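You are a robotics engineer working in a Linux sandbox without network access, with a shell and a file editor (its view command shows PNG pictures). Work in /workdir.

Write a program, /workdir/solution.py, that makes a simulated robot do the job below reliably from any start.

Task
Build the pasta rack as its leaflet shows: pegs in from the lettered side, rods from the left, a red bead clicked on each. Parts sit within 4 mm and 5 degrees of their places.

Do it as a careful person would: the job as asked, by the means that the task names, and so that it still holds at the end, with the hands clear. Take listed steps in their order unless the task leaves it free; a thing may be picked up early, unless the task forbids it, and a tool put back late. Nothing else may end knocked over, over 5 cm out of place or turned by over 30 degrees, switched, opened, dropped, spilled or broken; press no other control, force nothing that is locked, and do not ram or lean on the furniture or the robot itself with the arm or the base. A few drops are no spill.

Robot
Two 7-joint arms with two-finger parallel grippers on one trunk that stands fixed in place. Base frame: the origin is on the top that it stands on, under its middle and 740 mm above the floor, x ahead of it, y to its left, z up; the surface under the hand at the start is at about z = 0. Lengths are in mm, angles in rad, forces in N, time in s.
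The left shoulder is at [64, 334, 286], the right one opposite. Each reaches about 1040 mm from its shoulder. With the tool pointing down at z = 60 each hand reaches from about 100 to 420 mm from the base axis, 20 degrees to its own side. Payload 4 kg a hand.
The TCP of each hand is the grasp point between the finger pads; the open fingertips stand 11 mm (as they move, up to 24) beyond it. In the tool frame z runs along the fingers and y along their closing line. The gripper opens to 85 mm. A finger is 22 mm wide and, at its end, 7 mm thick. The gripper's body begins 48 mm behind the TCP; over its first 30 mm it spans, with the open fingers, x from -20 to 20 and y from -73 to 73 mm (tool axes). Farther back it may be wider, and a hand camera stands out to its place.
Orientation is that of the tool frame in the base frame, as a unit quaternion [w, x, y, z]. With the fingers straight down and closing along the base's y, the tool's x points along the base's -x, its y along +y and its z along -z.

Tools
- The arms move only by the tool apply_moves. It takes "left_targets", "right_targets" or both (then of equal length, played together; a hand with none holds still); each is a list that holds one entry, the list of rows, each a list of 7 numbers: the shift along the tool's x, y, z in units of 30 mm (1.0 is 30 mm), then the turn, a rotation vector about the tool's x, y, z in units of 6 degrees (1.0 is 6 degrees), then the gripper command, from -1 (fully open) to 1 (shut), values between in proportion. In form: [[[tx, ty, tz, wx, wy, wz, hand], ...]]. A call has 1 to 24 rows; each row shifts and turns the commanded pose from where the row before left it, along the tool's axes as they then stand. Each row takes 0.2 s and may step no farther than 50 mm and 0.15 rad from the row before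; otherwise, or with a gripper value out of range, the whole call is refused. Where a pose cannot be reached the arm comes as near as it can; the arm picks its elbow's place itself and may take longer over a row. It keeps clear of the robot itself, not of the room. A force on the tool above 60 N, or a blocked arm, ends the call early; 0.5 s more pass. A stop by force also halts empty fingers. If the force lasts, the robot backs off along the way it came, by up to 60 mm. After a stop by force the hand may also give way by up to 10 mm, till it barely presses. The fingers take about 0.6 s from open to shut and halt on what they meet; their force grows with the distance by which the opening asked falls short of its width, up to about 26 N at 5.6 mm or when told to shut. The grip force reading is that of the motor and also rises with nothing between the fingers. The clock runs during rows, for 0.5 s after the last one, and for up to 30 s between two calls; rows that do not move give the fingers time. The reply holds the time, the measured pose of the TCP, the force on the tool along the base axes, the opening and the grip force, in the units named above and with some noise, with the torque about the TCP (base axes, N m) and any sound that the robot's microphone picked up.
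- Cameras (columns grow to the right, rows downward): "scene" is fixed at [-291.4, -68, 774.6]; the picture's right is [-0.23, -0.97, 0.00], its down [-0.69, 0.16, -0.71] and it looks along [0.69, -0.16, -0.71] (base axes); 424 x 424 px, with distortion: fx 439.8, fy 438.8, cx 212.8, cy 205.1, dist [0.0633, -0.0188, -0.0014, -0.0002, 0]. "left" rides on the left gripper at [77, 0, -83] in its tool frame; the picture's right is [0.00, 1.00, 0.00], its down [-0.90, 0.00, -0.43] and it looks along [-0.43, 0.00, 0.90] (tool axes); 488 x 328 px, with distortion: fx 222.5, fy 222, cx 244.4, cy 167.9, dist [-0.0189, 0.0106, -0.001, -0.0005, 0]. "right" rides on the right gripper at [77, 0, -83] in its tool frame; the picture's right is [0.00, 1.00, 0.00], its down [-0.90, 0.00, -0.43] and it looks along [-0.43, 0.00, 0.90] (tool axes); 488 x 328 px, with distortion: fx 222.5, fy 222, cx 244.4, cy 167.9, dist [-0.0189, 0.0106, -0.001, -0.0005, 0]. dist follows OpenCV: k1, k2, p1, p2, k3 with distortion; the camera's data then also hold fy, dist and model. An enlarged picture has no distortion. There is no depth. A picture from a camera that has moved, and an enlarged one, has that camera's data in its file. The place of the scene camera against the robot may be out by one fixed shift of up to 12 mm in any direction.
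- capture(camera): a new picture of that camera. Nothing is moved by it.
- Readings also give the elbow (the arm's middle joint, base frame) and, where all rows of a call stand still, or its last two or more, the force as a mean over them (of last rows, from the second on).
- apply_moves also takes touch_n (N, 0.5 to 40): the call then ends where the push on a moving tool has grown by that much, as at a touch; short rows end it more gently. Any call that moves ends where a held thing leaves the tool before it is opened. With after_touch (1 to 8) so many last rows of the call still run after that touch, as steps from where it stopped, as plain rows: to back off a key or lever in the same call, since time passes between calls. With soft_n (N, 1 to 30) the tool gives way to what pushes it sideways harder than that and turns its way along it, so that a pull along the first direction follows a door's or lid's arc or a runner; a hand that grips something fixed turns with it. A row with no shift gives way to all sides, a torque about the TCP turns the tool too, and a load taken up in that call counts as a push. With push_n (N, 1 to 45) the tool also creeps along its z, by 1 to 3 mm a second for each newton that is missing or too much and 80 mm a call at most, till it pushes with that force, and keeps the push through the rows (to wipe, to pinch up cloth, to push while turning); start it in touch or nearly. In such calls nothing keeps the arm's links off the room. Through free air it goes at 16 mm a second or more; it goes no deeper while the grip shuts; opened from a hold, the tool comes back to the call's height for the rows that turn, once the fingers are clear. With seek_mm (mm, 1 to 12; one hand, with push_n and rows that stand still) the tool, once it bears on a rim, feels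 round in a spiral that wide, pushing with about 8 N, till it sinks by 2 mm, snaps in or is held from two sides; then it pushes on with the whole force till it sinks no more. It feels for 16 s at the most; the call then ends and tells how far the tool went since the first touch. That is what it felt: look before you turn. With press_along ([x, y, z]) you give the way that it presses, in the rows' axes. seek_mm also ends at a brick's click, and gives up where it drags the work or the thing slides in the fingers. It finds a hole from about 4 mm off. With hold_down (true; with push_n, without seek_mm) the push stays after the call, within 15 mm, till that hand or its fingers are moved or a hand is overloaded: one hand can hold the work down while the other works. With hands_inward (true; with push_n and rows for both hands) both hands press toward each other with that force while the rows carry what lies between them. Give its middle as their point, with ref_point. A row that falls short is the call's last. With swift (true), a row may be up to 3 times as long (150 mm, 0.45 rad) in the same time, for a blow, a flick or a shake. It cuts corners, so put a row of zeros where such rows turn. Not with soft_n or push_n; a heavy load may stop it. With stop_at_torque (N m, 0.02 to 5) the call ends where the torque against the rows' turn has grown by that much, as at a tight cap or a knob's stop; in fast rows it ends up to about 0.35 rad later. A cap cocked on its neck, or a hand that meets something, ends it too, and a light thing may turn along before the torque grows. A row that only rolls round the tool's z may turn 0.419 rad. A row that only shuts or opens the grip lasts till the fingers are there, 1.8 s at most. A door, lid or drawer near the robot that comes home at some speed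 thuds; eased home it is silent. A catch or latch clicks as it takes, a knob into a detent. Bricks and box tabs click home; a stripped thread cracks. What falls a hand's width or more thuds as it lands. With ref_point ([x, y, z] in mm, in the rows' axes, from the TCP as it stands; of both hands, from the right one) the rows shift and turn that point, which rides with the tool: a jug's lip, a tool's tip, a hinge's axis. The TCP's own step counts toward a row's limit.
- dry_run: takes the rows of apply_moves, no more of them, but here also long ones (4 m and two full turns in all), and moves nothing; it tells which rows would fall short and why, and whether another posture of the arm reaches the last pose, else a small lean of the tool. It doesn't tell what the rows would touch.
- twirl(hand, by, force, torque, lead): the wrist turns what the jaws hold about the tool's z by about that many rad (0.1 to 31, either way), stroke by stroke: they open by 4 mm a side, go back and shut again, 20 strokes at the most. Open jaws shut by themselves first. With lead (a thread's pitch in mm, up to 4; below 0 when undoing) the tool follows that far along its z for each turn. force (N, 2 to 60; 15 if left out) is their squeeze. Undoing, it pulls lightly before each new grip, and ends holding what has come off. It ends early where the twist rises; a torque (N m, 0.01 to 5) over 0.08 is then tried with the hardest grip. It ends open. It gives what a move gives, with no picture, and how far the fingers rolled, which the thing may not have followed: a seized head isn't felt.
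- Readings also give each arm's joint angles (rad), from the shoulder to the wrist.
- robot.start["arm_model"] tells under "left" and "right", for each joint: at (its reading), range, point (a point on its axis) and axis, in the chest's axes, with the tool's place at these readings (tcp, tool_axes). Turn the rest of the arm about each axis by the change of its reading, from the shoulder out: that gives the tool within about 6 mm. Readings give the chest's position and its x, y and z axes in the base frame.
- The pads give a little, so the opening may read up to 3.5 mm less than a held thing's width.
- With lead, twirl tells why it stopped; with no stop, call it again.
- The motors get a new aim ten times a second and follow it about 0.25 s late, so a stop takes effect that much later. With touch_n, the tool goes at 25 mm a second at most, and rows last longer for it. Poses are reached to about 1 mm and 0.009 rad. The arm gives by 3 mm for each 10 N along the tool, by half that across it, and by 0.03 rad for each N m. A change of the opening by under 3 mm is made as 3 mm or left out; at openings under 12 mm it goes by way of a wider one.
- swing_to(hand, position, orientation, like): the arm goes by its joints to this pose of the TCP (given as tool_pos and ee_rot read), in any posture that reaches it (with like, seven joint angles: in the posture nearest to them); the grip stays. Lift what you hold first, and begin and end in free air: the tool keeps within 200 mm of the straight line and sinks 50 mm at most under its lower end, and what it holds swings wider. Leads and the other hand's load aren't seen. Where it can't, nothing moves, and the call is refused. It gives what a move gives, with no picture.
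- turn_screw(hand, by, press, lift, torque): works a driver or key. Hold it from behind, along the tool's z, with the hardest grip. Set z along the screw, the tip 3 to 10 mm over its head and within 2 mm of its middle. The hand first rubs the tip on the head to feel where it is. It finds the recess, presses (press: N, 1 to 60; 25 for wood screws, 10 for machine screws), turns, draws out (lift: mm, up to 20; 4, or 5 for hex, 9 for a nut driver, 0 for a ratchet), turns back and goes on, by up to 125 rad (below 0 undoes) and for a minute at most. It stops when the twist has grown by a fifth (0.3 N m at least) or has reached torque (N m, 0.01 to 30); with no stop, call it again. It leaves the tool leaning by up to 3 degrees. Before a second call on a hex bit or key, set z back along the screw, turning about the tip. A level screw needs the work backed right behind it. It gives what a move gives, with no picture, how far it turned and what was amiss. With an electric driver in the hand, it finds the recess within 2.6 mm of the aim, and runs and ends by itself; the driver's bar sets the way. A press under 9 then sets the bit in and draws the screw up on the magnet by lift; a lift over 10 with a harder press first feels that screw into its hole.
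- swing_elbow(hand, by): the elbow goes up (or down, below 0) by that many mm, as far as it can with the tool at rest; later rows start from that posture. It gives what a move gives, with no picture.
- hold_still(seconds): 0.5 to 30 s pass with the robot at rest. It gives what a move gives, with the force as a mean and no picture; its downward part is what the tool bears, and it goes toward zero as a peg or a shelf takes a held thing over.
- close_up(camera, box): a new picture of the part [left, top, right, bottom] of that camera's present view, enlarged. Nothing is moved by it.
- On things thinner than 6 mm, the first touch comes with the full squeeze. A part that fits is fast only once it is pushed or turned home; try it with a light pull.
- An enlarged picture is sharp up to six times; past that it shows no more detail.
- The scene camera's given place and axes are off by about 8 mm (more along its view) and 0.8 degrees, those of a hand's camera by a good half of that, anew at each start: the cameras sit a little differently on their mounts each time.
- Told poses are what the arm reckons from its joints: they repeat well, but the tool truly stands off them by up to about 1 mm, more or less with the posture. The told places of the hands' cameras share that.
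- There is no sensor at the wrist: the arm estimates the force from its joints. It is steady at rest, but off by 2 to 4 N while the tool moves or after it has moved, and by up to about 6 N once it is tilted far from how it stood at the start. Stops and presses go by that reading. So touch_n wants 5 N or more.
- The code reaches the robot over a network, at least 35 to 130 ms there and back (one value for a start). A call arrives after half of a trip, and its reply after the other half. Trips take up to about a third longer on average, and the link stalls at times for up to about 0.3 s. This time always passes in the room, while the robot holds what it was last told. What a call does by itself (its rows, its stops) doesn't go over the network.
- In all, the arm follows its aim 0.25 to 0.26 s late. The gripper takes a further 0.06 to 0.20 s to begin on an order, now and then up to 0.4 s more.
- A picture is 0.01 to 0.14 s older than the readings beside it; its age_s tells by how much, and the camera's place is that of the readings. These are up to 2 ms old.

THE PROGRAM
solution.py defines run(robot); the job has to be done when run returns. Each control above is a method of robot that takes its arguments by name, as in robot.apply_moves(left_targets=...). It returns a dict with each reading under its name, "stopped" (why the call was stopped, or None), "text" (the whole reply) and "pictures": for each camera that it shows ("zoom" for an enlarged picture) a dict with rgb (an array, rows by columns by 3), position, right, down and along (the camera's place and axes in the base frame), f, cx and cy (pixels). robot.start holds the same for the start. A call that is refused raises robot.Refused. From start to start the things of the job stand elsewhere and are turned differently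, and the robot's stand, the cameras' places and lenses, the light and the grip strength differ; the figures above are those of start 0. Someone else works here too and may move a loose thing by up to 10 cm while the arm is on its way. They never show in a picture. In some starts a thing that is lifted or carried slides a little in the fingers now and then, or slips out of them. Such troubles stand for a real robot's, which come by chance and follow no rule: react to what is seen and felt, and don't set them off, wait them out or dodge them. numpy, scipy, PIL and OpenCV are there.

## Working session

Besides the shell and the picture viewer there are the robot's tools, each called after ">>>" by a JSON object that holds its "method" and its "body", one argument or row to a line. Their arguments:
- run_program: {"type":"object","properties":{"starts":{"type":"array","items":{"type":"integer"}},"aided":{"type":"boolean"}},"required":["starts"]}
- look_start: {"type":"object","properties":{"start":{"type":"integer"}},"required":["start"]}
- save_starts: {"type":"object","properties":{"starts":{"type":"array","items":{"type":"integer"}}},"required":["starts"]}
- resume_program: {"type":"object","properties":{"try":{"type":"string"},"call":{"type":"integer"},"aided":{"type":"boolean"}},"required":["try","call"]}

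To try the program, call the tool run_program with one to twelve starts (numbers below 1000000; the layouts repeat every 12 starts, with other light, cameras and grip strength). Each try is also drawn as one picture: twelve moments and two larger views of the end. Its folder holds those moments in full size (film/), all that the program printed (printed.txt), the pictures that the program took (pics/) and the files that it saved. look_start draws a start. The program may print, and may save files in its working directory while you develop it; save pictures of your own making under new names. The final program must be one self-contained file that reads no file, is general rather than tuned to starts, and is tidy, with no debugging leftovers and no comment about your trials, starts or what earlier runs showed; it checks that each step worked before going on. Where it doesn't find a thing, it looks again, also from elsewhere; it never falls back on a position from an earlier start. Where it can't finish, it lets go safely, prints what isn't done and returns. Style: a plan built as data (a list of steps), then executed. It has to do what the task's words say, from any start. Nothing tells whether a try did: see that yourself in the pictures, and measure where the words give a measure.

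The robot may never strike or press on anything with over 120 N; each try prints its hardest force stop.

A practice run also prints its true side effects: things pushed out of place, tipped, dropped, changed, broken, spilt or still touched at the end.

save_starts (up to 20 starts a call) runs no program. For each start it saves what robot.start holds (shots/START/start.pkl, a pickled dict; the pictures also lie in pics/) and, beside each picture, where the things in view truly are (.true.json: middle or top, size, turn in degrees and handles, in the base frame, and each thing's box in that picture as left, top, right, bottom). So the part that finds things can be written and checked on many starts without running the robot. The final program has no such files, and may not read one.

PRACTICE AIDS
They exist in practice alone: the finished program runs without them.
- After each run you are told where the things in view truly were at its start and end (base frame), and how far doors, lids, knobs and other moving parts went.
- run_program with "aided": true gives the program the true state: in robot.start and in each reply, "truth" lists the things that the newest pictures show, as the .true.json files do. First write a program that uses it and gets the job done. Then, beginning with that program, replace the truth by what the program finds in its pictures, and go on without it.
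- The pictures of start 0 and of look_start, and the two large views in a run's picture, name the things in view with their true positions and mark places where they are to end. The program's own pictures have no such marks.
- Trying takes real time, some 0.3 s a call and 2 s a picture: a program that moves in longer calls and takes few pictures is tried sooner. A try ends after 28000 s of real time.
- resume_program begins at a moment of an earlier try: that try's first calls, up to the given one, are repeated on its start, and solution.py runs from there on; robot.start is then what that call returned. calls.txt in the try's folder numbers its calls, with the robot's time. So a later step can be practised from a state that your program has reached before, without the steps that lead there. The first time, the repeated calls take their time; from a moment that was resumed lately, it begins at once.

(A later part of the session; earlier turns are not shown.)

```bash
cd /workdir; cat src/f_plan.py
```

```text
# ------------------------------------------------------------------ the plan

Step = namedtuple("Step", "name kind action seat way depth mates", defaults=(None,) * 4)
ROD_FIRST, ROD_LEAD = 122.0, 62.0


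def leaflet_steps():
    """The steps in the leaflet's order.

    Each gives a part's seat in the foot's frame, its way in (in its own frame), how far that goes,
    and the parts that it goes onto. A rod is threaded halfway, and fed home with a new grip.
    """
    sides, bars = (("left", -SOCKET_X), ("right", SOCKET_X)), ("left cross bar", "right cross bar")
    bar_z = SOCKET_FLOOR + POST_LENGTH - BAR_SINK
    rod_z, face = bar_z + BAR_HOLE_Z, SOCKET_X + BAR_SIDE
    steps = [Step(side + " post", "post", "sink", shift(x, 0, SOCKET_FLOOR), -Z, SOCKET_TOP - SOCKET_FLOOR, ("foot",)) for side, x in sides]
    steps += [Step(side + " peg", "peg", "thread", facing((x, -SOCKET_SIDE, PEG_Z), Y, Z), Z, PEG_SHANK, ("foot",)) for side, x in sides]
    steps += [Step(side + " cross bar", "bar", "sink", shift(x, 0, bar_z), -Z, BAR_SINK, (side + " post",)) for side, x in sides]
    for n, y in enumerate(BAR_HOLES, 1):
        home = facing((-face, y, rod_z), X, Z)
        steps += [Step("rod %d" % n, "rod", "thread", home @ shift(z=ROD_FIRST - ROD_SHAFT), Z, ROD_FIRST, bars[:1]),
                  Step("rod %d" % n, "rod", "feed", home, Z, ROD_SHAFT - 2 * SOCKET_X, bars[1:])]
    steps += [Step("bead %d" % n, "bead", "click", facing((ROD_SHAFT - face - BEAD_SINK, y, rod_z), X, Z), -Z, BEAD_SINK, ("rod %d" % n,))
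              for n, y in enumerate(BAR_HOLES, 1)]
    return steps


FITTINGS = leaflet_steps()
PLAN = [Step("look at the table", None, "survey"), Step("foot", "foot", "stand"), *FITTINGS, Step("last look", None, "check")]


# ------------------------------------------------------------------ grasps

Grasp = namedtuple("Grasp", "G width tilt cost")
Grip = namedtuple("Grip", "closing width depth points")

GRIPS = {"foot": [Grip(X, 42, 16, [(x, 0, 39) for x in (-SOCKET_X, SOCKET_X)])],
         "post": [Grip(closing, width, 12, [(0, 0, z) for z in (100, 75, 130, 165, 45, 195)]) for closing, width in ((Y, 30), (X, 18))],
         "bar": [Grip(X, 28, 14, [(0, y, 30) for y in (-30, 30, -45, 45, 0)]), Grip(Z, 43, 12, [(0, y, 21.5) for y in (-45, 45)])],
         "peg": [Grip(Y, 16, 6, [(0, 0, -14)])],
         "rod": [Grip(Y, 10, 9, [(0, 0, z) for z in (124, 165, 22, 240)])],
         "bead": [Grip(Y, 22, 9, [(0, 0, 12)])]}
SYMMETRY = {"foot": 1, "post": 2, "bar": 2, "peg": 18, "rod": 18, "bead": 18}
RESTING = {"foot": pose(), "post": facing((0, 0, 9), X, Z), "bar": pose(), "bead": pose(),
           "peg": facing((0, 0, 8), X, Z), "rod": facing((0, 0, 10), X, Z)}
TILTS = (0, 15, -15, 27, -27, 38, -38, 47, -47, 55, -55)
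BEST_TILT = {"post": 45, "peg": 30, "bar": 0, "rod": 55, "bead": 0}
GAPE, HEAD_ROOM = 12.0, 1.5
STANDOFF = {"post": 12.0, "peg": 8.0, "bar": 12.0, "rod": 9.0, "bead": 30.0}
LANDMARKS = {"post": [(0, 0, -10), (0, 0, 10)], "bar": [(0, -105, BAR_HEIGHT), (0, 105, BAR_HEIGHT)], "bead": [(0, 0, -28)],
             "peg": [(0, 0, PEG_SHANK + 8), (0, 0, PEG_SHANK - 10)], "rod": [(0, -20, ROD_SHAFT + 8), (0, 0, ROD_SHAFT), (0, 20, ROD_SHAFT + 8)]}


def alike(kind, T):
    """The poses in which a part is just as it is in T."""
    return [T @ turn(Z, 360 * k / SYMMETRY[kind]) for k in range(SYMMETRY[kind])]


def leaning(point, down, toward, tilt, camera, depth, width):
    """The tool's pose with its fingers leaning from down to toward and pinching the point.

    Their lowest corner lies depth beyond the point; camera tells on which side that is.
    """
    sine, cosine, sign = np.sin(np.radians(abs(tilt))), np.cos(np.radians(tilt)), np.sign(tilt) or 1
    z, x = cosine * down + sign * sine * toward, cosine * toward - sign * sine * down
    behind = depth * sine / cosine
    ahead = min(depth * cosine / max(sine, 1e-6), 22 / cosine - behind)
    corner = np.array(point, float) + depth * down - sign * (ahead - behind) / 2 * toward
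    return facing(corner + sign * 11 * x - tip_reach(width) * z, z, camera * x)


def grasps(kind, T):
    """The ways to take a part that rests at T, with the tool's pose in the part's frame."""
    up = np.round(T[2, :3])
    middle = Thing(kind, pose()).middle
    found = []
    for closing, width, depth, points in GRIPS[kind]:
        if closing @ up != 0:
            continue
        balls, boxes = hand_balls(width + GAPE), placed_boxes(SHAPES[kind], pose())
        for point, tilt, camera in itertools.product(points, TILTS, (1, -1)):
            G = leaning(point, -up, np.cross(up, closing), tilt, camera, min(depth, carry(T, point)[2] - 2), width)
            if point[2] < 0:
                G = moved(G, -max(carry(G, balls[:, :3])[balls[:, 3] < 4, 2].max() + 3.8 + HEAD_ROOM, 0) * Z)
            if min(box_gaps(box, carry(G, balls[:, :3]), balls[:, 3]).min() for box in boxes) > 1:
                found.append(Grasp(G, width, abs(tilt), np.linalg.norm((point - middle) * (1 - up ** 2)) / 100))
    return found


def tool_path(step, seat, G):
    """The tool's poses from before the entry to the seat, and back off the seated part."""
    before = seat @ pose(-step.way * (step.depth + STANDOFF[step.kind] + 20))
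    return [before @ G, seat @ G, seat @ G @ shift(z=-45)]


class Planner:
    """Chooses hands, grasps and places for the rig."""

    def __init__(self, rig):
        self.rig = rig

    def in_sight(self, hand, kind, grasp):
        """Whether the hand's camera sees what it must while it fits a part held like that."""
        shows = self.rig.would_see(hand, carry(inv(grasp.G), LANDMARKS[kind]), grasp.width)
        return shows.any() if kind == "bar" else shows.all()

    def fittings(self, step, target, rest, things):
        """Likely ways to fit a part that rests like that: (cost, hand, grasp, seat), best first."""
        found, seats = [], alike(step.kind, target)
        for hand in HANDS:
            if step.kind == "bead" and not self.pressing(other(hand), target @ shift(z=BEAD_SINK - ROD_SHAFT - ROD_HEAD), things):
                continue
            spaces = {}
            for grasp in grasps(step.kind, rest):
                if not self.in_sight(hand, step.kind, grasp):
                    continue
                paths = np.array([tool_path(step, seat, grasp.G) for seat in seats])
                stretch = self.rig.arms[hand].stretch(paths).max(1)
                good = np.nonzero((stretch < 1) & (paths[:, 0, 2, 2] < 0.3))[0]
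                if len(good):
                    if grasp.width not in spaces:
                        spaces[grasp.width] = self.rig.space(hand, grasp.width + GAPE / 2, things=things)
                    room = spaces[grasp.width].tool_clearance(paths[good].reshape(-1, 4, 4)).reshape(-1, 3).min(1)
                    cost = stretch[good] + np.maximum(8 - room, 0) / 8 + abs(grasp.tilt - BEST_TILT[step.kind]) / 25
                    cost += grasp.cost / 2 + (1 + paths[good, 0, 2, 2]) / 2
                    found += [(c, hand, grasp, seats[k]) for c, k, r in zip(cost, good, room) if r > 0.5]
        return sorted(found, key=lambda entry: entry[0])

    def fit_way(self, step, hand, grasp, seat, things, rack, partner=NO_BALLS):
        load = (Thing(step.kind, seat), inv(grasp.G))
        path = tool_path(step, seat, grasp.G)
        way = self.rig.way(hand, path[:2], self.rig.space(hand, grasp.width, load, things, rack, partner))
        bare = self.rig.space(hand, grasp.width + GAPE / 2, things=things, partner=partner)
        return way and self.rig.way(hand, path[1:], bare, way.trail[-1:]) and way

    def pick_way(self, hand, thing, T, grasp, things):
        """The way down to a thing that lies at T and up again with it."""
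        at = T @ grasp.G
        space = self.rig.space(hand, grasp.width + GAPE, things=[t for t in things if t is not thing], partner=self.rig.fixed(hand))
        if self.rig.arms[hand].stretch(at) < 1 and space.tool_clearance([at])[0] > 0:
            for back in (-at[:3, 2] * 55 + 25 * Z, 70 * Z):
                way = self.rig.way(hand, [moved(at, back), at, moved(at, 70 * Z)], space)
                if way:
                    return way
        return None

    def lies(self, thing):
        return [T for T in alike(thing.kind, thing.T) if T[2, :3] @ thing.T[2, :3] > 0.999]

    def direct(self, step, target, thing, things, rack, tries=4):
        """The best way to take the thing from where it lies straight to its seat: (cost, pick, its pose, grasp), or None."""
        things, found, picks = [t for t in things if t is not thing], [], {}
        options = [(cost + self.rig.arms[hand].stretch(T @ grasp.G), hand, grasp, seat, k, T)
                   for cost, hand, grasp, seat in self.fittings(step, target, thing.T, things)
                   for k, T in enumerate(self.lies(thing))]
        failed = set()
        for cost, hand, grasp, seat, k, T in sorted(options, key=lambda option: option[0]):
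            if (hand, id(grasp), id(seat)) in failed:
                continue
            if (hand, id(grasp), k) not in picks:
                picks[hand, id(grasp), k] = self.pick_way(hand, thing, T, grasp, things)
            pick = picks[hand, id(grasp), k]
            way = pick and self.fit_way(step, hand, grasp, seat, things, rack, self.rig.fixed(hand))
            if way:
                spun = inv(target) @ seat
                found.append((cost + (pick.cost + way.cost) / 2, pick, T @ inv(spun), grasp._replace(G=spun @ grasp.G)))
            elif pick:
                failed.add((hand, id(grasp), id(seat)))
            if len(found) == tries:
                break
        return min(found, key=lambda entry: entry[0], default=None)

    def feeding(self, rod, target, things):
        """The way to grip a half threaded rod near its tip and feed it home, with the grasp; or None."""
        rig, ways = self.rig, []
        things = [t for t in things if t is not rod]
        for hand, tilt, roll in itertools.product(HANDS, (42, 35, 27), (0, 12, -12)):
            grasp = Grasp(turn(Z, roll) @ leaning((0, 0, ROD_SHAFT - ROD_LEAD), -X, Z, tilt, 1, 9, 10), 10, tilt, 0)
            at, home = rod.T @ grasp.G, target @ grasp.G
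            space = rig.space(hand, grasp.width + GAPE, things=things, partner=rig.fixed(hand))
            way = rig.way(hand, [moved(at, 55 * Z), at, home, moved(home, 55 * Z)], space)
            ways += [(way.cost + abs(roll) / 12 + (42 - tilt) / 15, way, grasp)] if way else []
        return min(ways, key=lambda entry: entry[0])[1:] if ways else None

    def pressing(self, hand, end, things, avoid=NO_BALLS):
        """The way for shut fingertips to press on a round end, along the z of its pose; or None."""
        rig = self.rig
        things = [t for t in things if t.kind != "rod" or np.linalg.norm(carry(t.T, -ROD_HEAD * Z) - end[:3, 3]) > 20]
        space = rig.space(hand, 0, things=things, partner=np.vstack([rig.fixed(hand), avoid]))
        leans = [(lean, roll) for lean in (0, 25, -25, 40, -40, 55, -55) for roll in range(0, 360, 20)]
        poses = np.array([end @ turn(Z, roll) @ shift(z=-3.8) @ turn(Y, lean) @ shift(7.5 * np.sign(lean), 0, 3.5 - tip_reach(0))
                          for lean, roll in leans])
        stretch = np.maximum(*(rig.arms[hand].stretch(pose(-way * end[:3, 2]) @ poses) for way in (0, 40)))
        costs, ways = stretch + np.abs(leans)[:, 0] / 80 + (1 + poses[:, 2, 2]) / 2, []
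        for k in np.argsort(costs):
            back = moved(poses[k], -35 * end[:3, 2])
            if stretch[k] < 1 and rig.would_see(hand, carry(inv(back) @ end, [(0, 0, 0), (0, 0, 15)]), 0).all():
                way = rig.way(hand, [back, moved(poses[k], -3 * end[:3, 2])], space)
                ways += [way._replace(poses=[back, poses[k]], cost=way.cost + 2 * costs[k])] if way else []
            if len(ways) == 4:
                break
        return min(ways, key=lambda way: way.cost, default=None)

    def picks(self, thing, things, count=6):
        """For each hand, some of the plainest ways to pick a thing up: (cost, way, pose, grasp)."""
        found = []
        for hand in HANDS:
            options = [(self.rig.arms[hand].stretch(T @ grasp.G) + grasp.tilt / 40 + grasp.cost, T, grasp)
                       for grasp in grasps(thing.kind, thing.T) for T in self.lies(thing)[::3]]
            ways = ((cost, self.pick_way(hand, thing, T, grasp, things), T, grasp)
                    for cost, T, grasp in sorted(options, key=lambda option: option[0]))
            found += itertools.islice(((cost + way.cost / 2, way, T, grasp) for cost, way, T, grasp in ways if way), count)
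        return sorted(found, key=lambda entry: entry[0])

    def gaps(self, thing, poses, things):
        """How far the thing, at each pose, would be from the things, the robot's stands and the table's edges."""
        balls = filling_balls((thing, pose()))
        centres, radii = balls[:, :3] @ poses[:, :3, :3].transpose(0, 2, 1) + poses[:, None, :3, 3], balls[:, 3]
        gaps = [box_gaps(box, centres, radii) for box in boxes_of(t for t in things if t is not thing)]
        gaps += [np.linalg.norm(centres[..., :2] - ball[:2], axis=-1) - ball[3] - radii - 15
                 for ball in (*TRUNK[:6], *(arm.column[0] for arm in self.rig.arms.values()))]
        gaps += [offset - centres @ normal - radii - 25 for normal, offset in self.rig.walls + self.rig.edges]
        return np.min(gaps, axis=0).min(1)

    def put_way(self, hand, thing, T, grasp, things):
        at, others = T @ grasp.G, [t for t in things if t is not thing]
        partner = self.rig.fixed(hand)
        way = self.rig.way(hand, [moved(at, 70 * Z), at], self.rig.space(hand, grasp.width + GAPE, things=others, partner=partner))
        laden = self.rig.space(hand, grasp.width, (thing, inv(grasp.G)), others, partner=partner)
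        return way if way and laden.clearance(way.trail[:1])[0] > 0 else None

    def spots(self, thing, T, keep_clear):
        """Free places on the table for a thing that rests as it does at T, and a cost for each."""
        rest = moved(T, -np.r_[Thing(thing.kind, T).middle[:2], Thing(thing.kind, T).bottom])
        poses = np.array([on_table(x, y, yaw) @ rest for x in range(60, 760, 45) for y in range(-720, 721, 45)
                          for yaw in range(0, 360, 30)])
        gaps = self.gaps(thing, poses, self.rig.things + keep_clear)
        return poses[gaps > 25], np.maximum(70 - gaps[gaps > 25], 0) / 45

    def detour(self, thing, keep_clear, finals=None, suits=lambda T: True, picks=None):
        """A way to set the thing down where it suits: (pick, its pose, grasp, new pose), or None.

        finals lists the (hand, grasp) by which it should be easy to take from there.
        """
        options = []
        for cost, pick, T, grasp in picks or self.picks(thing, self.rig.things):
            poses, costs = self.spots(thing, T, keep_clear)
            stretch = self.rig.arms[pick.hand].stretch(poses @ grasp.G)
            onward = np.min([self.rig.arms[hand].stretch(poses @ final.G) for hand, final in finals], 0) if finals else 0 * stretch
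            costs = cost + costs + 2 * stretch + 2 * onward + np.linalg.norm(poses[:, :3, 3] - T[:3, 3], axis=1) / 500
            costs += 0.3 * (1 - (poses[:, :3, :3] * T[:3, :3]).sum((1, 2)) / 3) + self.rig.random.random(len(poses)) * 0.3
            good = np.nonzero((stretch < 1) & (onward < 1))[0]
            options += [(costs[k], pick, T, grasp, poses[k]) for k in good[np.argsort(costs[good])[:25]]]
        for cost, pick, T, grasp, spot in sorted(options, key=lambda option: option[0])[:80]:
            if self.put_way(pick.hand, thing, spot, grasp, self.rig.things) and suits(spot):
                return pick, T, grasp, spot
        return None

    def staging(self, step, target, thing, things, rack, keep_clear):
        """A detour after which the thing can go straight to its seat, among the things that will be there then."""
        others = [t for t in things if t is not thing]
        finals = list({id(grasp): (hand, grasp) for _, hand, grasp, _ in self.fittings(step, target, thing.T, others)}.values())
        return finals and self.detour(thing, keep_clear, finals, lambda T: self.direct(step, target, Thing(thing.kind, T), others, rack, 1))


# ------------------------------------------------------------------ choosing where to build

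def site(foot, margin=0):
    """The room on the table that the foot and the work on its pegs need."""
    shape = Shape().bulk((0, 0, 30), (300 + 2 * margin, 130 + 2 * margin, 60))
    for x in (-SOCKET_X, SOCKET_X):
        shape.bulk((x, -95, 30), (50 + 2 * margin, 70 + 2 * margin, 60))
    return Thing("site", foot, shape)


def rack_before(step, foot):
    """The rack as it should stand on a foot at that pose when a step begins."""
    earlier = itertools.takewhile(lambda s: s is not step, FITTINGS)
    return {"foot": Thing("foot", foot), **{s.name: Thing(s.kind, foot @ s.seat) for s in earlier}}


class Rehearsal:
    """Plays the job through in thought, to find a place for the foot at which all steps can be done."""

    def __init__(self, planner, foot):
        self.planner, self.rig, self.foot = planner, planner.rig, foot
        self.fixed = [thing for thing in self.rig.things if thing.kind in ("leaflet", "rest")]
        self.parts = [thing for thing in self.rig.things if thing is not foot and thing not in self.fixed]

    def stage(self, step, T, parts):
        """The things on the table and the rack's parts when a step begins, with those of the loose parts that are still left."""
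        rack = rack_before(step, T)
        later = {s.kind for s in FITTINGS if s.name not in rack}
        return self.fixed + list(rack.values()) + [part for part in parts if part.kind in later], list(rack.values())

    def uncovered(self, T):
        return [part for part in self.parts if overlap(part, site(T)) < -10]

    def feasible(self, step, T):
        """Whether the step can be done at all with the foot at T."""
        target, (things, rack) = T @ step.seat, self.stage(step, T, [])
        if step.action == "feed":
            return bool(self.planner.feeding(rack[-1], target, things))
        return any(self.planner.fit_way(step, hand, grasp, seat, things, rack)
                   for _, hand, grasp, seat in self.planner.fittings(step, target, RESTING[step.kind], things)[:60])

    def effort(self, T):
        """A cost for doing the job with the foot at T, which counts the parts that must be moved or regripped."""
        total, spare = 0, self.uncovered(T)
        for kind in STANDOFF:
            steps = [step for step in FITTINGS if step.kind == kind and step.action != "feed"]
            for step, part in itertools.zip_longest(steps, [part for part in spare if part.kind == kind]):
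                found = part and self.planner.direct(step, T @ step.seat, part, *self.stage(step, T, spare), 1)
                total += min(found[0], 7) if found else 10
        return total

    def ways_to_move(self, T, picks):
        things, rack = self.stage(FITTINGS[0], T, self.uncovered(T))
        return [(cost + put.cost / 2, pick, lie, grasp) for cost, pick, lie, grasp in picks
                for put in [self.planner.put_way(pick.hand, rack[0], T, grasp, things)] if put]

    def clearing(self, T):
        """The next part that is in the way of a rack at T, or would be shut in by it, with a detour for it; or None."""
        spare = self.uncovered(T)
        for part in self.parts:
            step = [step for step in FITTINGS if step.kind == part.kind and step.action != "feed"][-1]
            things, rack = self.stage(step, T, spare)
            if part not in spare or not self.planner.picks(part, rack, 1):
                detour = self.planner.staging(step, T @ step.seat, part, things, rack, [site(T, 50)]) or self.planner.detour(part, [site(T, 80)])
                if detour:
                    return part, detour
        return None

    def places(self):
        """Free places for the foot, first those across the robot's front that cover few parts and turn their left to the rods."""
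        poses = np.array([on_table(x, y, yaw) for x in range(180, 520, 30) for y in range(-330, 331, 30) for yaw in range(0, 360, 10)
                          if abs(np.cos(np.radians(yaw))) < 0.8])
        stays = self.fixed + [part for part in self.parts if part.kind == "rod"]
        poses = poses[self.planner.gaps(site(pose()), poses, stays) > 20]
        rods = np.mean([part.middle for part in self.parts if part.kind == "rod"], 0)
        costs = 6 * poses[:, 0, 0] ** 2 + ((poses[:, :2, 3] - (340, 0)) ** 2 / (120 ** 2, 220 ** 2)).sum(1)
        costs += np.linalg.norm(poses[:, :3, 3] - 300 * poses[:, :3, 0] - rods, axis=1) / 300
        for part in self.parts:
            points = (np.linalg.inv(poses)[:, None] @ np.insert(carry(part.T, corners(part.shape)), 3, 1, 1)[..., None])[..., :2, 0]
            costs += 0.5 * ((points.min(1) < (160, 75)) & (points.max(1) > (-160, -110))).all(1)
        while np.isfinite(costs.min()):
            T = poses[costs.argmin()]
            costs[costs.argmin()] = np.inf
            costs += 1.5 * np.exp(-((poses[:, :2, 3] - T[:2, 3]) ** 2).sum(1) / 50 ** 2 - ((poses[:, :2, 0] - T[:2, 0]) ** 2).sum(1) / 0.25 ** 2)
            yield T

    def best_place(self):
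        """Where the foot should stand; the steps must stay feasible if it creeps a little from there."""
        picks, found, hardest = self.planner.picks(self.foot, self.fixed, 12), [], list(FITTINGS[::-1])
        for count, T in enumerate(itertools.chain([self.foot.T], itertools.islice(self.places(), 400))):
            if len(found) >= 5 or found and count > 80:
                break
            if count and not self.ways_to_move(T, picks):
                continue
            for creep in ((0, 0, 0), (8, 8, 1.5), (-8, -8, -1.5)):
                failed = next((k for k, step in enumerate(hardest) if not self.feasible(step, T @ on_table(*creep))), None)
                if failed is not None:
                    hardest.insert(0, hardest.pop(failed))
                    break
            if failed is None or any(creep):
                found.append((self.effort(T) + 6 * (count > 0) + 20 * (failed is not None), T))
            note("site", (count, untwist(T)[[0, 1, 5]].round(), hardest[0].name if failed is not None else "", creep, found[-1][0] if found and found[-1][1] is T else None, len(self.parts) - len(self.uncovered(T))))
        return min(found, key=lambda entry: entry[0])[1] if found else None
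```

```bash
cd /workdir; cat src/h_work.py src/i_survey.py
```

```text
# ------------------------------------------------------------------ handling the parts

ON_TABLE = (4, 4, 0, 0, 0, 3)
IN_HAND, SLID, SWUNG = (1.2, 0.5, 1.2, 0.5, 0.5, 0.5), (12, 0.5, 12, 0.5, 1, 0.5), (2, 0.5, 2, 0.5, 10, 0.5)
SWINGS = [side * angle for angle in (3, 7, 12, 20, 30, 42, 55, 70, 90) for side in (-1, 1)]
RING = [(0, 0)] + [tuple(radius * circle(1)[k, :2]) for radius, every in ((7, 4), (15, 2)) for k in range(0, 20, every)]


class Worker:
    """Takes, measures, sets down and fits parts."""

    def __init__(self, rig):
        self.rig, self.planner = rig, Planner(rig)
        self.pinch, self.grasped, self.taken, self.in_hand, self.alarms = {}, {}, {}, None, []

    def screens(self, view, thing):
        """What may stand between a camera and a thing."""
        held = {entry[0]: (hand, entry[1]) for hand, entry in self.rig.load.items() if entry}
        screens = []
        for t in self.rig.things:
            T = self.rig.sighted(held[t][0]) @ held[t][1] if t in held else t.T
            if t is not thing and np.linalg.norm(T[:3, 3] - thing.T[:3, 3]) < 450 and t.kind in SHAPES:
                screens.append((t.shape, lambda T=T: view.of(T), 1.5 if t in held else -0.3))
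        return screens

    def measure(self, view, thing, leeway=ON_TABLE, seat=None, pivot=np.zeros(3)):
        """Refines where a thing is from a picture, and tells whether it was seen there.

        A thing on the table slides about; one with a seat sways about a point of that.
        """
        anchor, pivot = (thing.T, pose(thing.middle)) if seat is None else (seat, seat @ pose(pivot))
        start, screens = untwist(inv(pivot) @ thing.T @ inv(anchor) @ pivot), self.screens(view, thing)
        wide = np.maximum(leeway, (15, 15, 0, 0, 0, 5))
        guesses = [(0, Loose(anchor, leeway, pivot, start))]
        guesses += [(0.08, Loose(anchor, wide, pivot, start + (x, y, 0, 0, 0, 0))) for x, y in RING]
        loose, result = best_fit(lambda loose: [Sight(view, thing.shape, lambda: view.of(loose.T), screens)], guesses, 0.8)
        note("measure", thing.kind, Sight(view, thing.shape, lambda: view.of(loose.T), screens), loose, result)
        if result.good:
            thing.T = loose.T
        return result.good

    def measure_held(self, hand, close_view=None):
        """Refines how the hand holds its load, which may have slid or swung between the pads."""
        rig, pinch, H = self.rig, self.pinch[hand], self.grasped[hand]
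        thing = rig.load[hand][0]
        thing.T = rig.sighted(hand) @ rig.load[hand][1]
        views = [close_view] if close_view else []

        def sights(loose):
            return [Sight(view, thing.shape, lambda view=view: view.of_held(loose.T), self.screens(view, thing)) for view in views]

        if views:
            loose, result = best_fit(sights, [(0, Loose(H, IN_HAND, pinch))])
        if not views or result.weakest < 0.7 or loose.strain > 1:
            views.append(rig.look(hand, carry(thing.T, corners(thing.shape))))
            guesses = [(0, Loose(H, IN_HAND, pinch))] + [(0.04, Loose(H, SLID, pinch, (x, 0, z, 0, 0, 0))) for x, z in RING]
            guesses += [(0.04, Loose(H, SWUNG, pinch, (0, 0, 0, 0, angle, 0))) for angle in SWINGS]
            loose, result = best_fit(sights, guesses, 0.94)
        note("held", thing.kind, sights(loose)[-1], loose, result)
        if not result.good:
            raise Trouble("the %s can't be made out in the fingers" % thing.kind)
        rig.load[hand] = thing, loose.T
        if loose.leeway.max() > 9:
            self.grasped[hand] = loose.T
        return loose.leeway.max() < 9 and loose.strain < 2

    def mind_ground(self, hand, place, radius=130):
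        """Looks for anything unknown on the table round a place, and marks it as an obstacle."""
        rig, view = self.rig, self.rig.look(hand)
        points = np.array([(*(place[:2] + step), 8) for step in itertools.product(np.arange(-radius, radius, 4), repeat=2)])
        points = points[np.all([points @ normal < offset - 25 for normal, offset in rig.edges], 0)]
        seen, held = carry(inv(view.camera), points), {entry[0]: rig.sighted(h) @ entry[1] for h, entry in rig.load.items() if entry}
        boxes = [box for t in rig.things for box in placed_boxes(t.shape, held.get(t, t.T), 25 if t.kind == "leaflet" else 9)]
        odd = view.inside(view.pixels(seen), 5) & (sample(off_colour(view.rgb), view.pixels(seen))[:, 0] > 0.7)
        odd = points[odd & ~view.hides(seen, 4) & ~behind_boxes(view.camera[:3, 3], points, boxes)]
        for alarm in self.alarms:
            odd = odd[~behind_boxes(alarm.T[:3, 3] + 1e5 * Z, odd, boxes_of([alarm]))]
        note("ground", (len(odd), odd.mean(0).round() if len(odd) else ""))
        if len(odd) > 12:
            shape = Shape()
            for cell in np.unique(np.round(odd[:, :2] / 30) * 30, axis=0):
                shape.bulk((*cell, 22), (40, 40, 44))
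            self.alarms.append(Thing("unknown", pose(), shape))
            rig.things.append(self.alarms[-1])
            raise Trouble("something unknown lies in the hand's way")

    def close(self, hand, thing, grasp):
        """Shuts the fingers on a thing, which centres it between them."""
        held = inv(self.rig.sighted(hand)) @ thing.T
        pinch = shift(z=tip_reach(grasp.width) - 9)
        off = untwist(inv(pinch) @ held @ grasp.G @ pinch)
        held = pinch @ twist(off * (1, 0, 1, 0, 1, 0)) @ inv(pinch) @ inv(grasp.G)
        opening = self.rig.grip(hand, 0)
        note("grip", self.rig, hand)
        if abs(opening - grasp.width) > 4:
            raise Trouble("the fingers did not get hold of the %s" % thing.kind)
        self.rig.load[hand], self.pinch[hand], self.grasped[hand] = (thing, held), pinch, held

    def take(self, thing, way, T, grasp):
        rig, hand = self.rig, way.hand
        thing.T, self.taken[hand], self.in_hand = T, (0, way, T, grasp), thing
        rig.grip(hand, grasp.width + GAPE)
        rig.travel(way)
        rig.call("hold_still", seconds=0.5)
        view = rig.look(hand, carry(thing.T, corners(thing.shape)))
        if not self.measure(view, thing):
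            raise Trouble("the %s is not where it was" % thing.kind)
        self.mind_ground(hand, (thing.T @ grasp.G)[:3, 3])
        at = rig.trimmed(hand, thing.T @ grasp.G)
        back = unit(way.poses[0][:3, 3] - way.poses[1][:3, 3])
        rig.slide(hand, moved(at, 45 * back), step=20)
        if rig.slide(hand, at, step=5, touch_n=12):
            rig.slide(hand, moved(at, 60 * back))
            raise Trouble("the fingers met something on their way to the %s" % thing.kind)
        self.close(hand, thing, grasp)
        rig.slide(hand, moved(at, 12 * Z), step=6)
        rig.slide(hand, moved(at, 70 * Z), step=15)
        note("lifted", rig, hand)
        self.measure_held(hand)

    def release(self, hand, opening, back):
        rig = self.rig
        thing, H = rig.load[hand]
        thing.T = rig.sighted(hand) @ H
        rig.grip(hand, opening)
        rig.load[hand] = None
        rig.slide(hand, moved(rig.aim[hand], back), step=12)

    def put(self, hand, spot, grasp):
        """Sets the hand's load down; if that has slid so far that the fingers would touch first, as it was taken."""
        rig = self.rig
        thing, H = rig.load[hand]
        way = (self.planner.put_way(hand, thing, spot, grasp._replace(G=inv(H)), rig.things)
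               or self.planner.put_way(hand, thing, spot, grasp, rig.things))
        if not way:
            raise Trouble("no way to set the %s down" % thing.kind)
        rig.travel(way)
        self.mind_ground(hand, Thing(thing.kind, spot).middle, 180)
        if not rig.slide(hand, moved(way.poses[1], 8 * Z), step=5, touch_n=10):
            rig.slide(hand, moved(way.poses[1], -0.5 * Z), step=2, touch_n=8)
        note("put", rig, hand)
        self.release(hand, grasp.width + GAPE, 70 * Z)
        thing.T = spot
        if not self.measure(rig.look(hand, carry(thing.T, corners(thing.shape))), thing):
            raise Trouble("the %s has not stayed where it was put" % thing.kind)
        self.in_hand = None

    def move(self, thing, detour):
        pick, T, grasp, spot = detour
        note("move", (thing.kind, pick.hand, grasp.tilt, thing.middle.round(), Thing(thing.kind, spot).middle.round()))
        self.take(thing, pick, T, grasp)
        self.put(pick.hand, spot, grasp)

    def withdraw(self, hand):
        """Takes a hand a little way out from among the things, by the clearest of a few straight moves."""
        rig, now = self.rig, self.rig.tool(hand)
        space = rig.space(hand, load=rig.load[hand], partner=rig.body(other(hand)))
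        ways = [moved(now, 60 * unit(up * Z - back * now[:3, 2])) for up, back in ((1, 0), (1, 1), (0, 1))]
        room = [space.tool_clearance([glide(now, T, share) for share in (0.15, 0.3, 0.6, 1)]).clip(None, 20).sum() for T in ways]
        if space.tool_clearance([now])[0] < 20:
            rig.slide(hand, ways[np.argmax(room)], step=5, touch_n=15)


# ------------------------------------------------------------------ surveying the table

STOCK = ({"leaflet": 1}, {"foot": 1}, {"rod": 5}, {"rest": 1}, {"bar": 2, "post": 2}, {"bead": 5}, {"peg": 2})
SURE, LIKELY, BACK = 1.25, 0.85, 480.0


def slab(height):
    """Stands for whatever may be on the table, as long as that isn't known."""
    return Thing("slab", pose(), Shape().bulk((1190, 0, height / 2), (2000, 4000, height)))


def unlike(views):
    """A rating of camera poses that is the worse the more they are turned like those of the views."""
    return lambda axes, along: sum(5 * np.exp((axes * view.camera[:3, :3]).sum((1, 2)) - 3) for view in views) + 0 * along[:, 0]


class Surveyor:
    """Looks round, finds the things on the table and learns how the cameras sit."""

    def __init__(self, rig):
        self.rig, self.sights, self.foot_places = rig, [], []

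    @property
    def known(self):
        return [thing for thing in self.rig.things if thing.kind in SHAPES]

    def missing(self, kinds):
        counts = {kind: count - sum(thing.kind == kind for thing in self.rig.things) for kind, count in kinds.items()}
        return {kind: count for kind, count in counts.items() if count > 0}

    def bound(self, views, doubt):
        """Takes all sides of the table but the robot's own for walls, which can't be where the arms are."""
        rig, sides = self.rig, table_sides(views)
        balls = np.vstack([rig.body(hand) for hand in HANDS] + [arm.column for arm in rig.arms.values()])
        rig.edges = sides
        rig.walls = [(normal, max(offset - doubt, (balls[:, :3] @ normal + balls[:, 3]).max() + 14)) for normal, offset in sides[1:]]
        rig.walls.append((-X, BACK))

    def peer(self, points, distances, hands=HANDS, **options):
        """A view of the points from the free hand that is best placed for it, or None."""
        rig = self.rig
        for hand in sorted(hands, key=lambda hand: np.linalg.norm(points.mean(0) - rig.arms[hand].shoulder - 200 * X)):
            try:
                if hand not in rig.busy and rig.watch(hand, points, distances, **options):
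                    return rig.look(hand, points if len(points) > 1 else None, 40)
            except Trouble as trouble:
                note("peer %s" % trouble, rig, hand)
        return None

    def look_round(self, views, wanted=True, rough=()):
        """Adds views from above till the wanted plots on the table have each shown in two of them."""
        rig, tried, tall = self.rig, np.zeros(PLOTS.shape[:2], bool), screening(self.known)
        near = np.min([np.linalg.norm(PLOTS - arm.shoulder[:2], axis=-1) for arm in rig.arms.values()], 0)
        wanted = wanted & (near > 70) & (near < 900) & (np.linalg.norm(PLOTS + (20, 0), axis=-1) > 85)
        for thing in self.known:
            wanted &= ~section(thing, 10, PLOTS)
        cover = sum(np.minimum(regard(view, 10, tall)[1], 0.5) for view in views)
        for _ in range(16):
            table = np.all([PLOTS @ normal[:2] < offset - 20 for normal, offset in rig.edges], 0)
            lack = np.clip(0.85 - cover, 0, 1) * (wanted & table & ~tried)
            lack = cv2.GaussianBlur(lack * (1 + 0.2 * rig.random.random(lack.shape)), (0, 0), 7) * (lack > 0)
            if lack.max() < 0.1:
                break
            spot = PLOTS[np.unravel_index(lack.argmax(), lack.shape)]
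            tried |= np.linalg.norm(PLOTS - spot, axis=-1) < 110
            view = self.peer(np.array([(*spot, 10)]), (470, 560), slopes=(89, 75, 62), dislike=lambda axes, along: 6 + 6 * along[:, 2])
            if view:
                views.append(view)
                cover = cover + np.minimum(regard(view, 10, tall)[1], 0.5)
                if rough:
                    self.bound(views + rough, 30)

    def pick_out(self, kinds, views):
        """The things of these kinds, so many of each, that fit the views best and lie clear of each other; with their marks."""
        found = [entry for kind, count in kinds.items() for entry in candidates(kind, count, views, self.known, self.rig.edges)]
        chosen = {}
        for mark, thing, score, result in sorted(found, key=lambda entry: -entry[0]):
            wanted = sum(t.kind == thing.kind for t in chosen) < kinds[thing.kind]
            if wanted and mark > LIKELY and all(overlap(thing, t) < 6 for t in [*chosen, *self.known]):
                note("cand", thing, mark, score, (result, mark > SURE))
                chosen[thing] = mark
        return chosen

    def look_over(self, thing, views, dislike=lambda axes, along: 0, **options):
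        """Adds a close view of a thing, from another side than in the close views so far."""
        earlier = unlike([view for view in views if view.subject is not None and np.linalg.norm(view.subject - thing.middle) < 30
                          and view.hand in options.get("hands", HANDS)])
        view = self.peer(carry(thing.T, corners(thing.shape)), (280, 350, 440), **options,
                         dislike=lambda axes, along: earlier(axes, along) + dislike(axes, along))
        if view:
            view.subject = thing.middle
            views.append(view)
        return view

    def orient(self, thing, views):
        """Settles which way round a thing lies, by its holes or letters; tells whether the views leave no doubt."""
        poses = thing.T, thing.T @ TELLS[thing.kind].flip
        normals = np.array([T[:3, :3] @ unit(np.cross(a, b)) for T in poses for _, a, b in TELLS[thing.kind].patches])
        for looks_left in (3, 2, 1, 0):
            marks = [[mark for view in views for mark in darkness(view, thing, T, self.known)] for T in poses]
            note("orient " + thing.kind, [np.round(m, 2) for m in marks])
            lead = np.subtract(*(np.median(found) - TELLS[thing.kind].level if found else 0 for found in marks))
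            if abs(lead) > 0.12 or not looks_left:
                break
            view = self.look_over(thing, views, lambda axes, along: 6 + 6 * (along @ normals.T).min(1), slopes=(35, 50, 70, 89))
            if view:
                loose = Loose(thing.T, ON_TABLE, pose(thing.middle))
                if fit(sights_of(thing, loose, [view], self.known), [loose]).good:
                    poses = loose.T, loose.T @ TELLS[thing.kind].flip
        thing.T = poses[int(lead < 0)]
        return abs(lead) > 0.12

    def take_stock(self, views, groups=STOCK):
        """Adds what is missing to the known things, as far as the views and some closer ones show it; tells whether that was all."""
        for kinds in groups:
            for looks_left in (2, 1, 0):
                found = self.pick_out(self.missing(kinds), views)
                sure = [thing for thing, mark in found.items() if mark > (SURE if looks_left else SURE - 0.15)]
                self.rig.things += sure
                for thing in sure:
                    if thing.kind in TELLS:
                        self.orient(thing, views)
                if not looks_left or not [thing for thing in found if thing not in sure and self.look_over(thing, views, slopes=(60, 75, 89))]:
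                    break
        return not any(self.missing(kinds) for kinds in groups)

    def views_of(self, thing):
        """Views of a thing, one after another: from where the hands are, and then from elsewhere."""
        rig, points, views = self.rig, carry(thing.T, corners(thing.shape)), []
        for hand in sorted(HANDS, key=lambda hand: np.linalg.norm(rig.eye(hand) - thing.middle)):
            shows = rig.would_see(hand, carry(inv(rig.tool(hand)), points), rig.opening(hand), rig.load[hand])
            if shows.mean() > 0.45 and np.linalg.norm(rig.eye(hand) - thing.middle) < 480:
                yield rig.look(hand, points, 25)
        while len(views) < 3 and self.look_over(thing, views, slopes=(35, 50, 65, 80)):
            yield views[-1]

    def recount(self, place, loose):
        """Looks afresh, round a place and then ever wider, for what is missing and what of the loose things has moved."""
        views = []
        for radius in (170, 450, 3000):
            self.look_round(views, np.linalg.norm(PLOTS - place[:2], axis=-1) < radius)
            for thing in [thing for thing in loose if thing in self.rig.things]:
                at = Loose(thing.T, ON_TABLE, pose(thing.middle))
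                sights = [sight for sight in sights_of(thing, at, best_views(views, thing, 3), self.known) if len(sight.outline()[0]) > 40]
                result = sights and fit(sights, [at])
                if sights and result.count >= 20 and not result.good:
                    note("gone " + thing.kind, (thing.middle, result))
                    self.rig.things.remove(thing)
            if self.take_stock(views):
                break

    def calibrate(self, foot, views):
        """Fits the cameras' mounts and the foot's place to the views together, and takes more till the mounts are known."""
        rig, loose = self.rig, Loose(foot.T, (15, 15, 0.3, 0.1, 0.1, 4))
        self.foot_places.append(loose)
        looses = [*self.foot_places, *rig.mounts.values()]

        def adjust(more, reaches):
            self.sights += [sight for sight in sights_of(foot, loose, more, self.known) if len(sight.outline()[0]) > 100]
            if self.sights:
                fit(self.sights, looses, reaches)
                result = fit(self.sights, looses + [sight.view.slack for sight in self.sights], (1.5, 1))
                foot.T = loose.T
                note("calibrated", foot, self.sights, rig.mounts, result)

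        adjust(views, (14, 10, 7, 5, 3, 2))
        for hand in sorted(HANDS, key=lambda hand: np.linalg.norm(rig.arms[hand].shoulder - foot.middle)):
            for _ in range(4):
                if (rig.mounts[hand].doubt < (0.5, 0.5, 0.5, 0.1, 0.1, 0.1)).all() or not self.look_over(foot, views, hands=(hand,)):
                    break
                adjust(views[-1:], np.geomspace(max(3 * rig.mounts[hand].doubt.max(), 3), 2, 4))

    def survey(self):
        """The first look at the table, with all that is on it still unknown."""
        rig = self.rig
        first = [rig.view(picture, camera) for camera, picture in rig.robot.start["pictures"].items()]
        views, scene = [view for view in first if view.hand], [view for view in first if not view.hand]
        self.bound(first, 30)
        rig.play({hand: rig.rows(hand, [moved(rig.aim[hand], max(350 - rig.aim[hand][2, 3], 0) * Z)], 30, 4) for hand in HANDS})
        rig.things = [slab(275)]
        self.look_round(views, rough=scene)
        self.bound(views + scene, 5)
        for kinds in STOCK[:2]:
            rig.things += self.pick_out(kinds, views)
        if self.missing({**STOCK[0], **STOCK[1]}):
            raise Trouble("the foot or the leaflet is not to be seen")
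        _, leaflet, foot = rig.things
        rig.things = [slab(70), leaflet, foot]
        self.calibrate(foot, views)
        self.orient(foot, views)
        rig.things.remove(leaflet)
        rig.things += self.pick_out(STOCK[0], views) or [leaflet]
        if not self.take_stock(views):
            self.look_round(views)
            self.take_stock(views)
        rig.things = self.known
```

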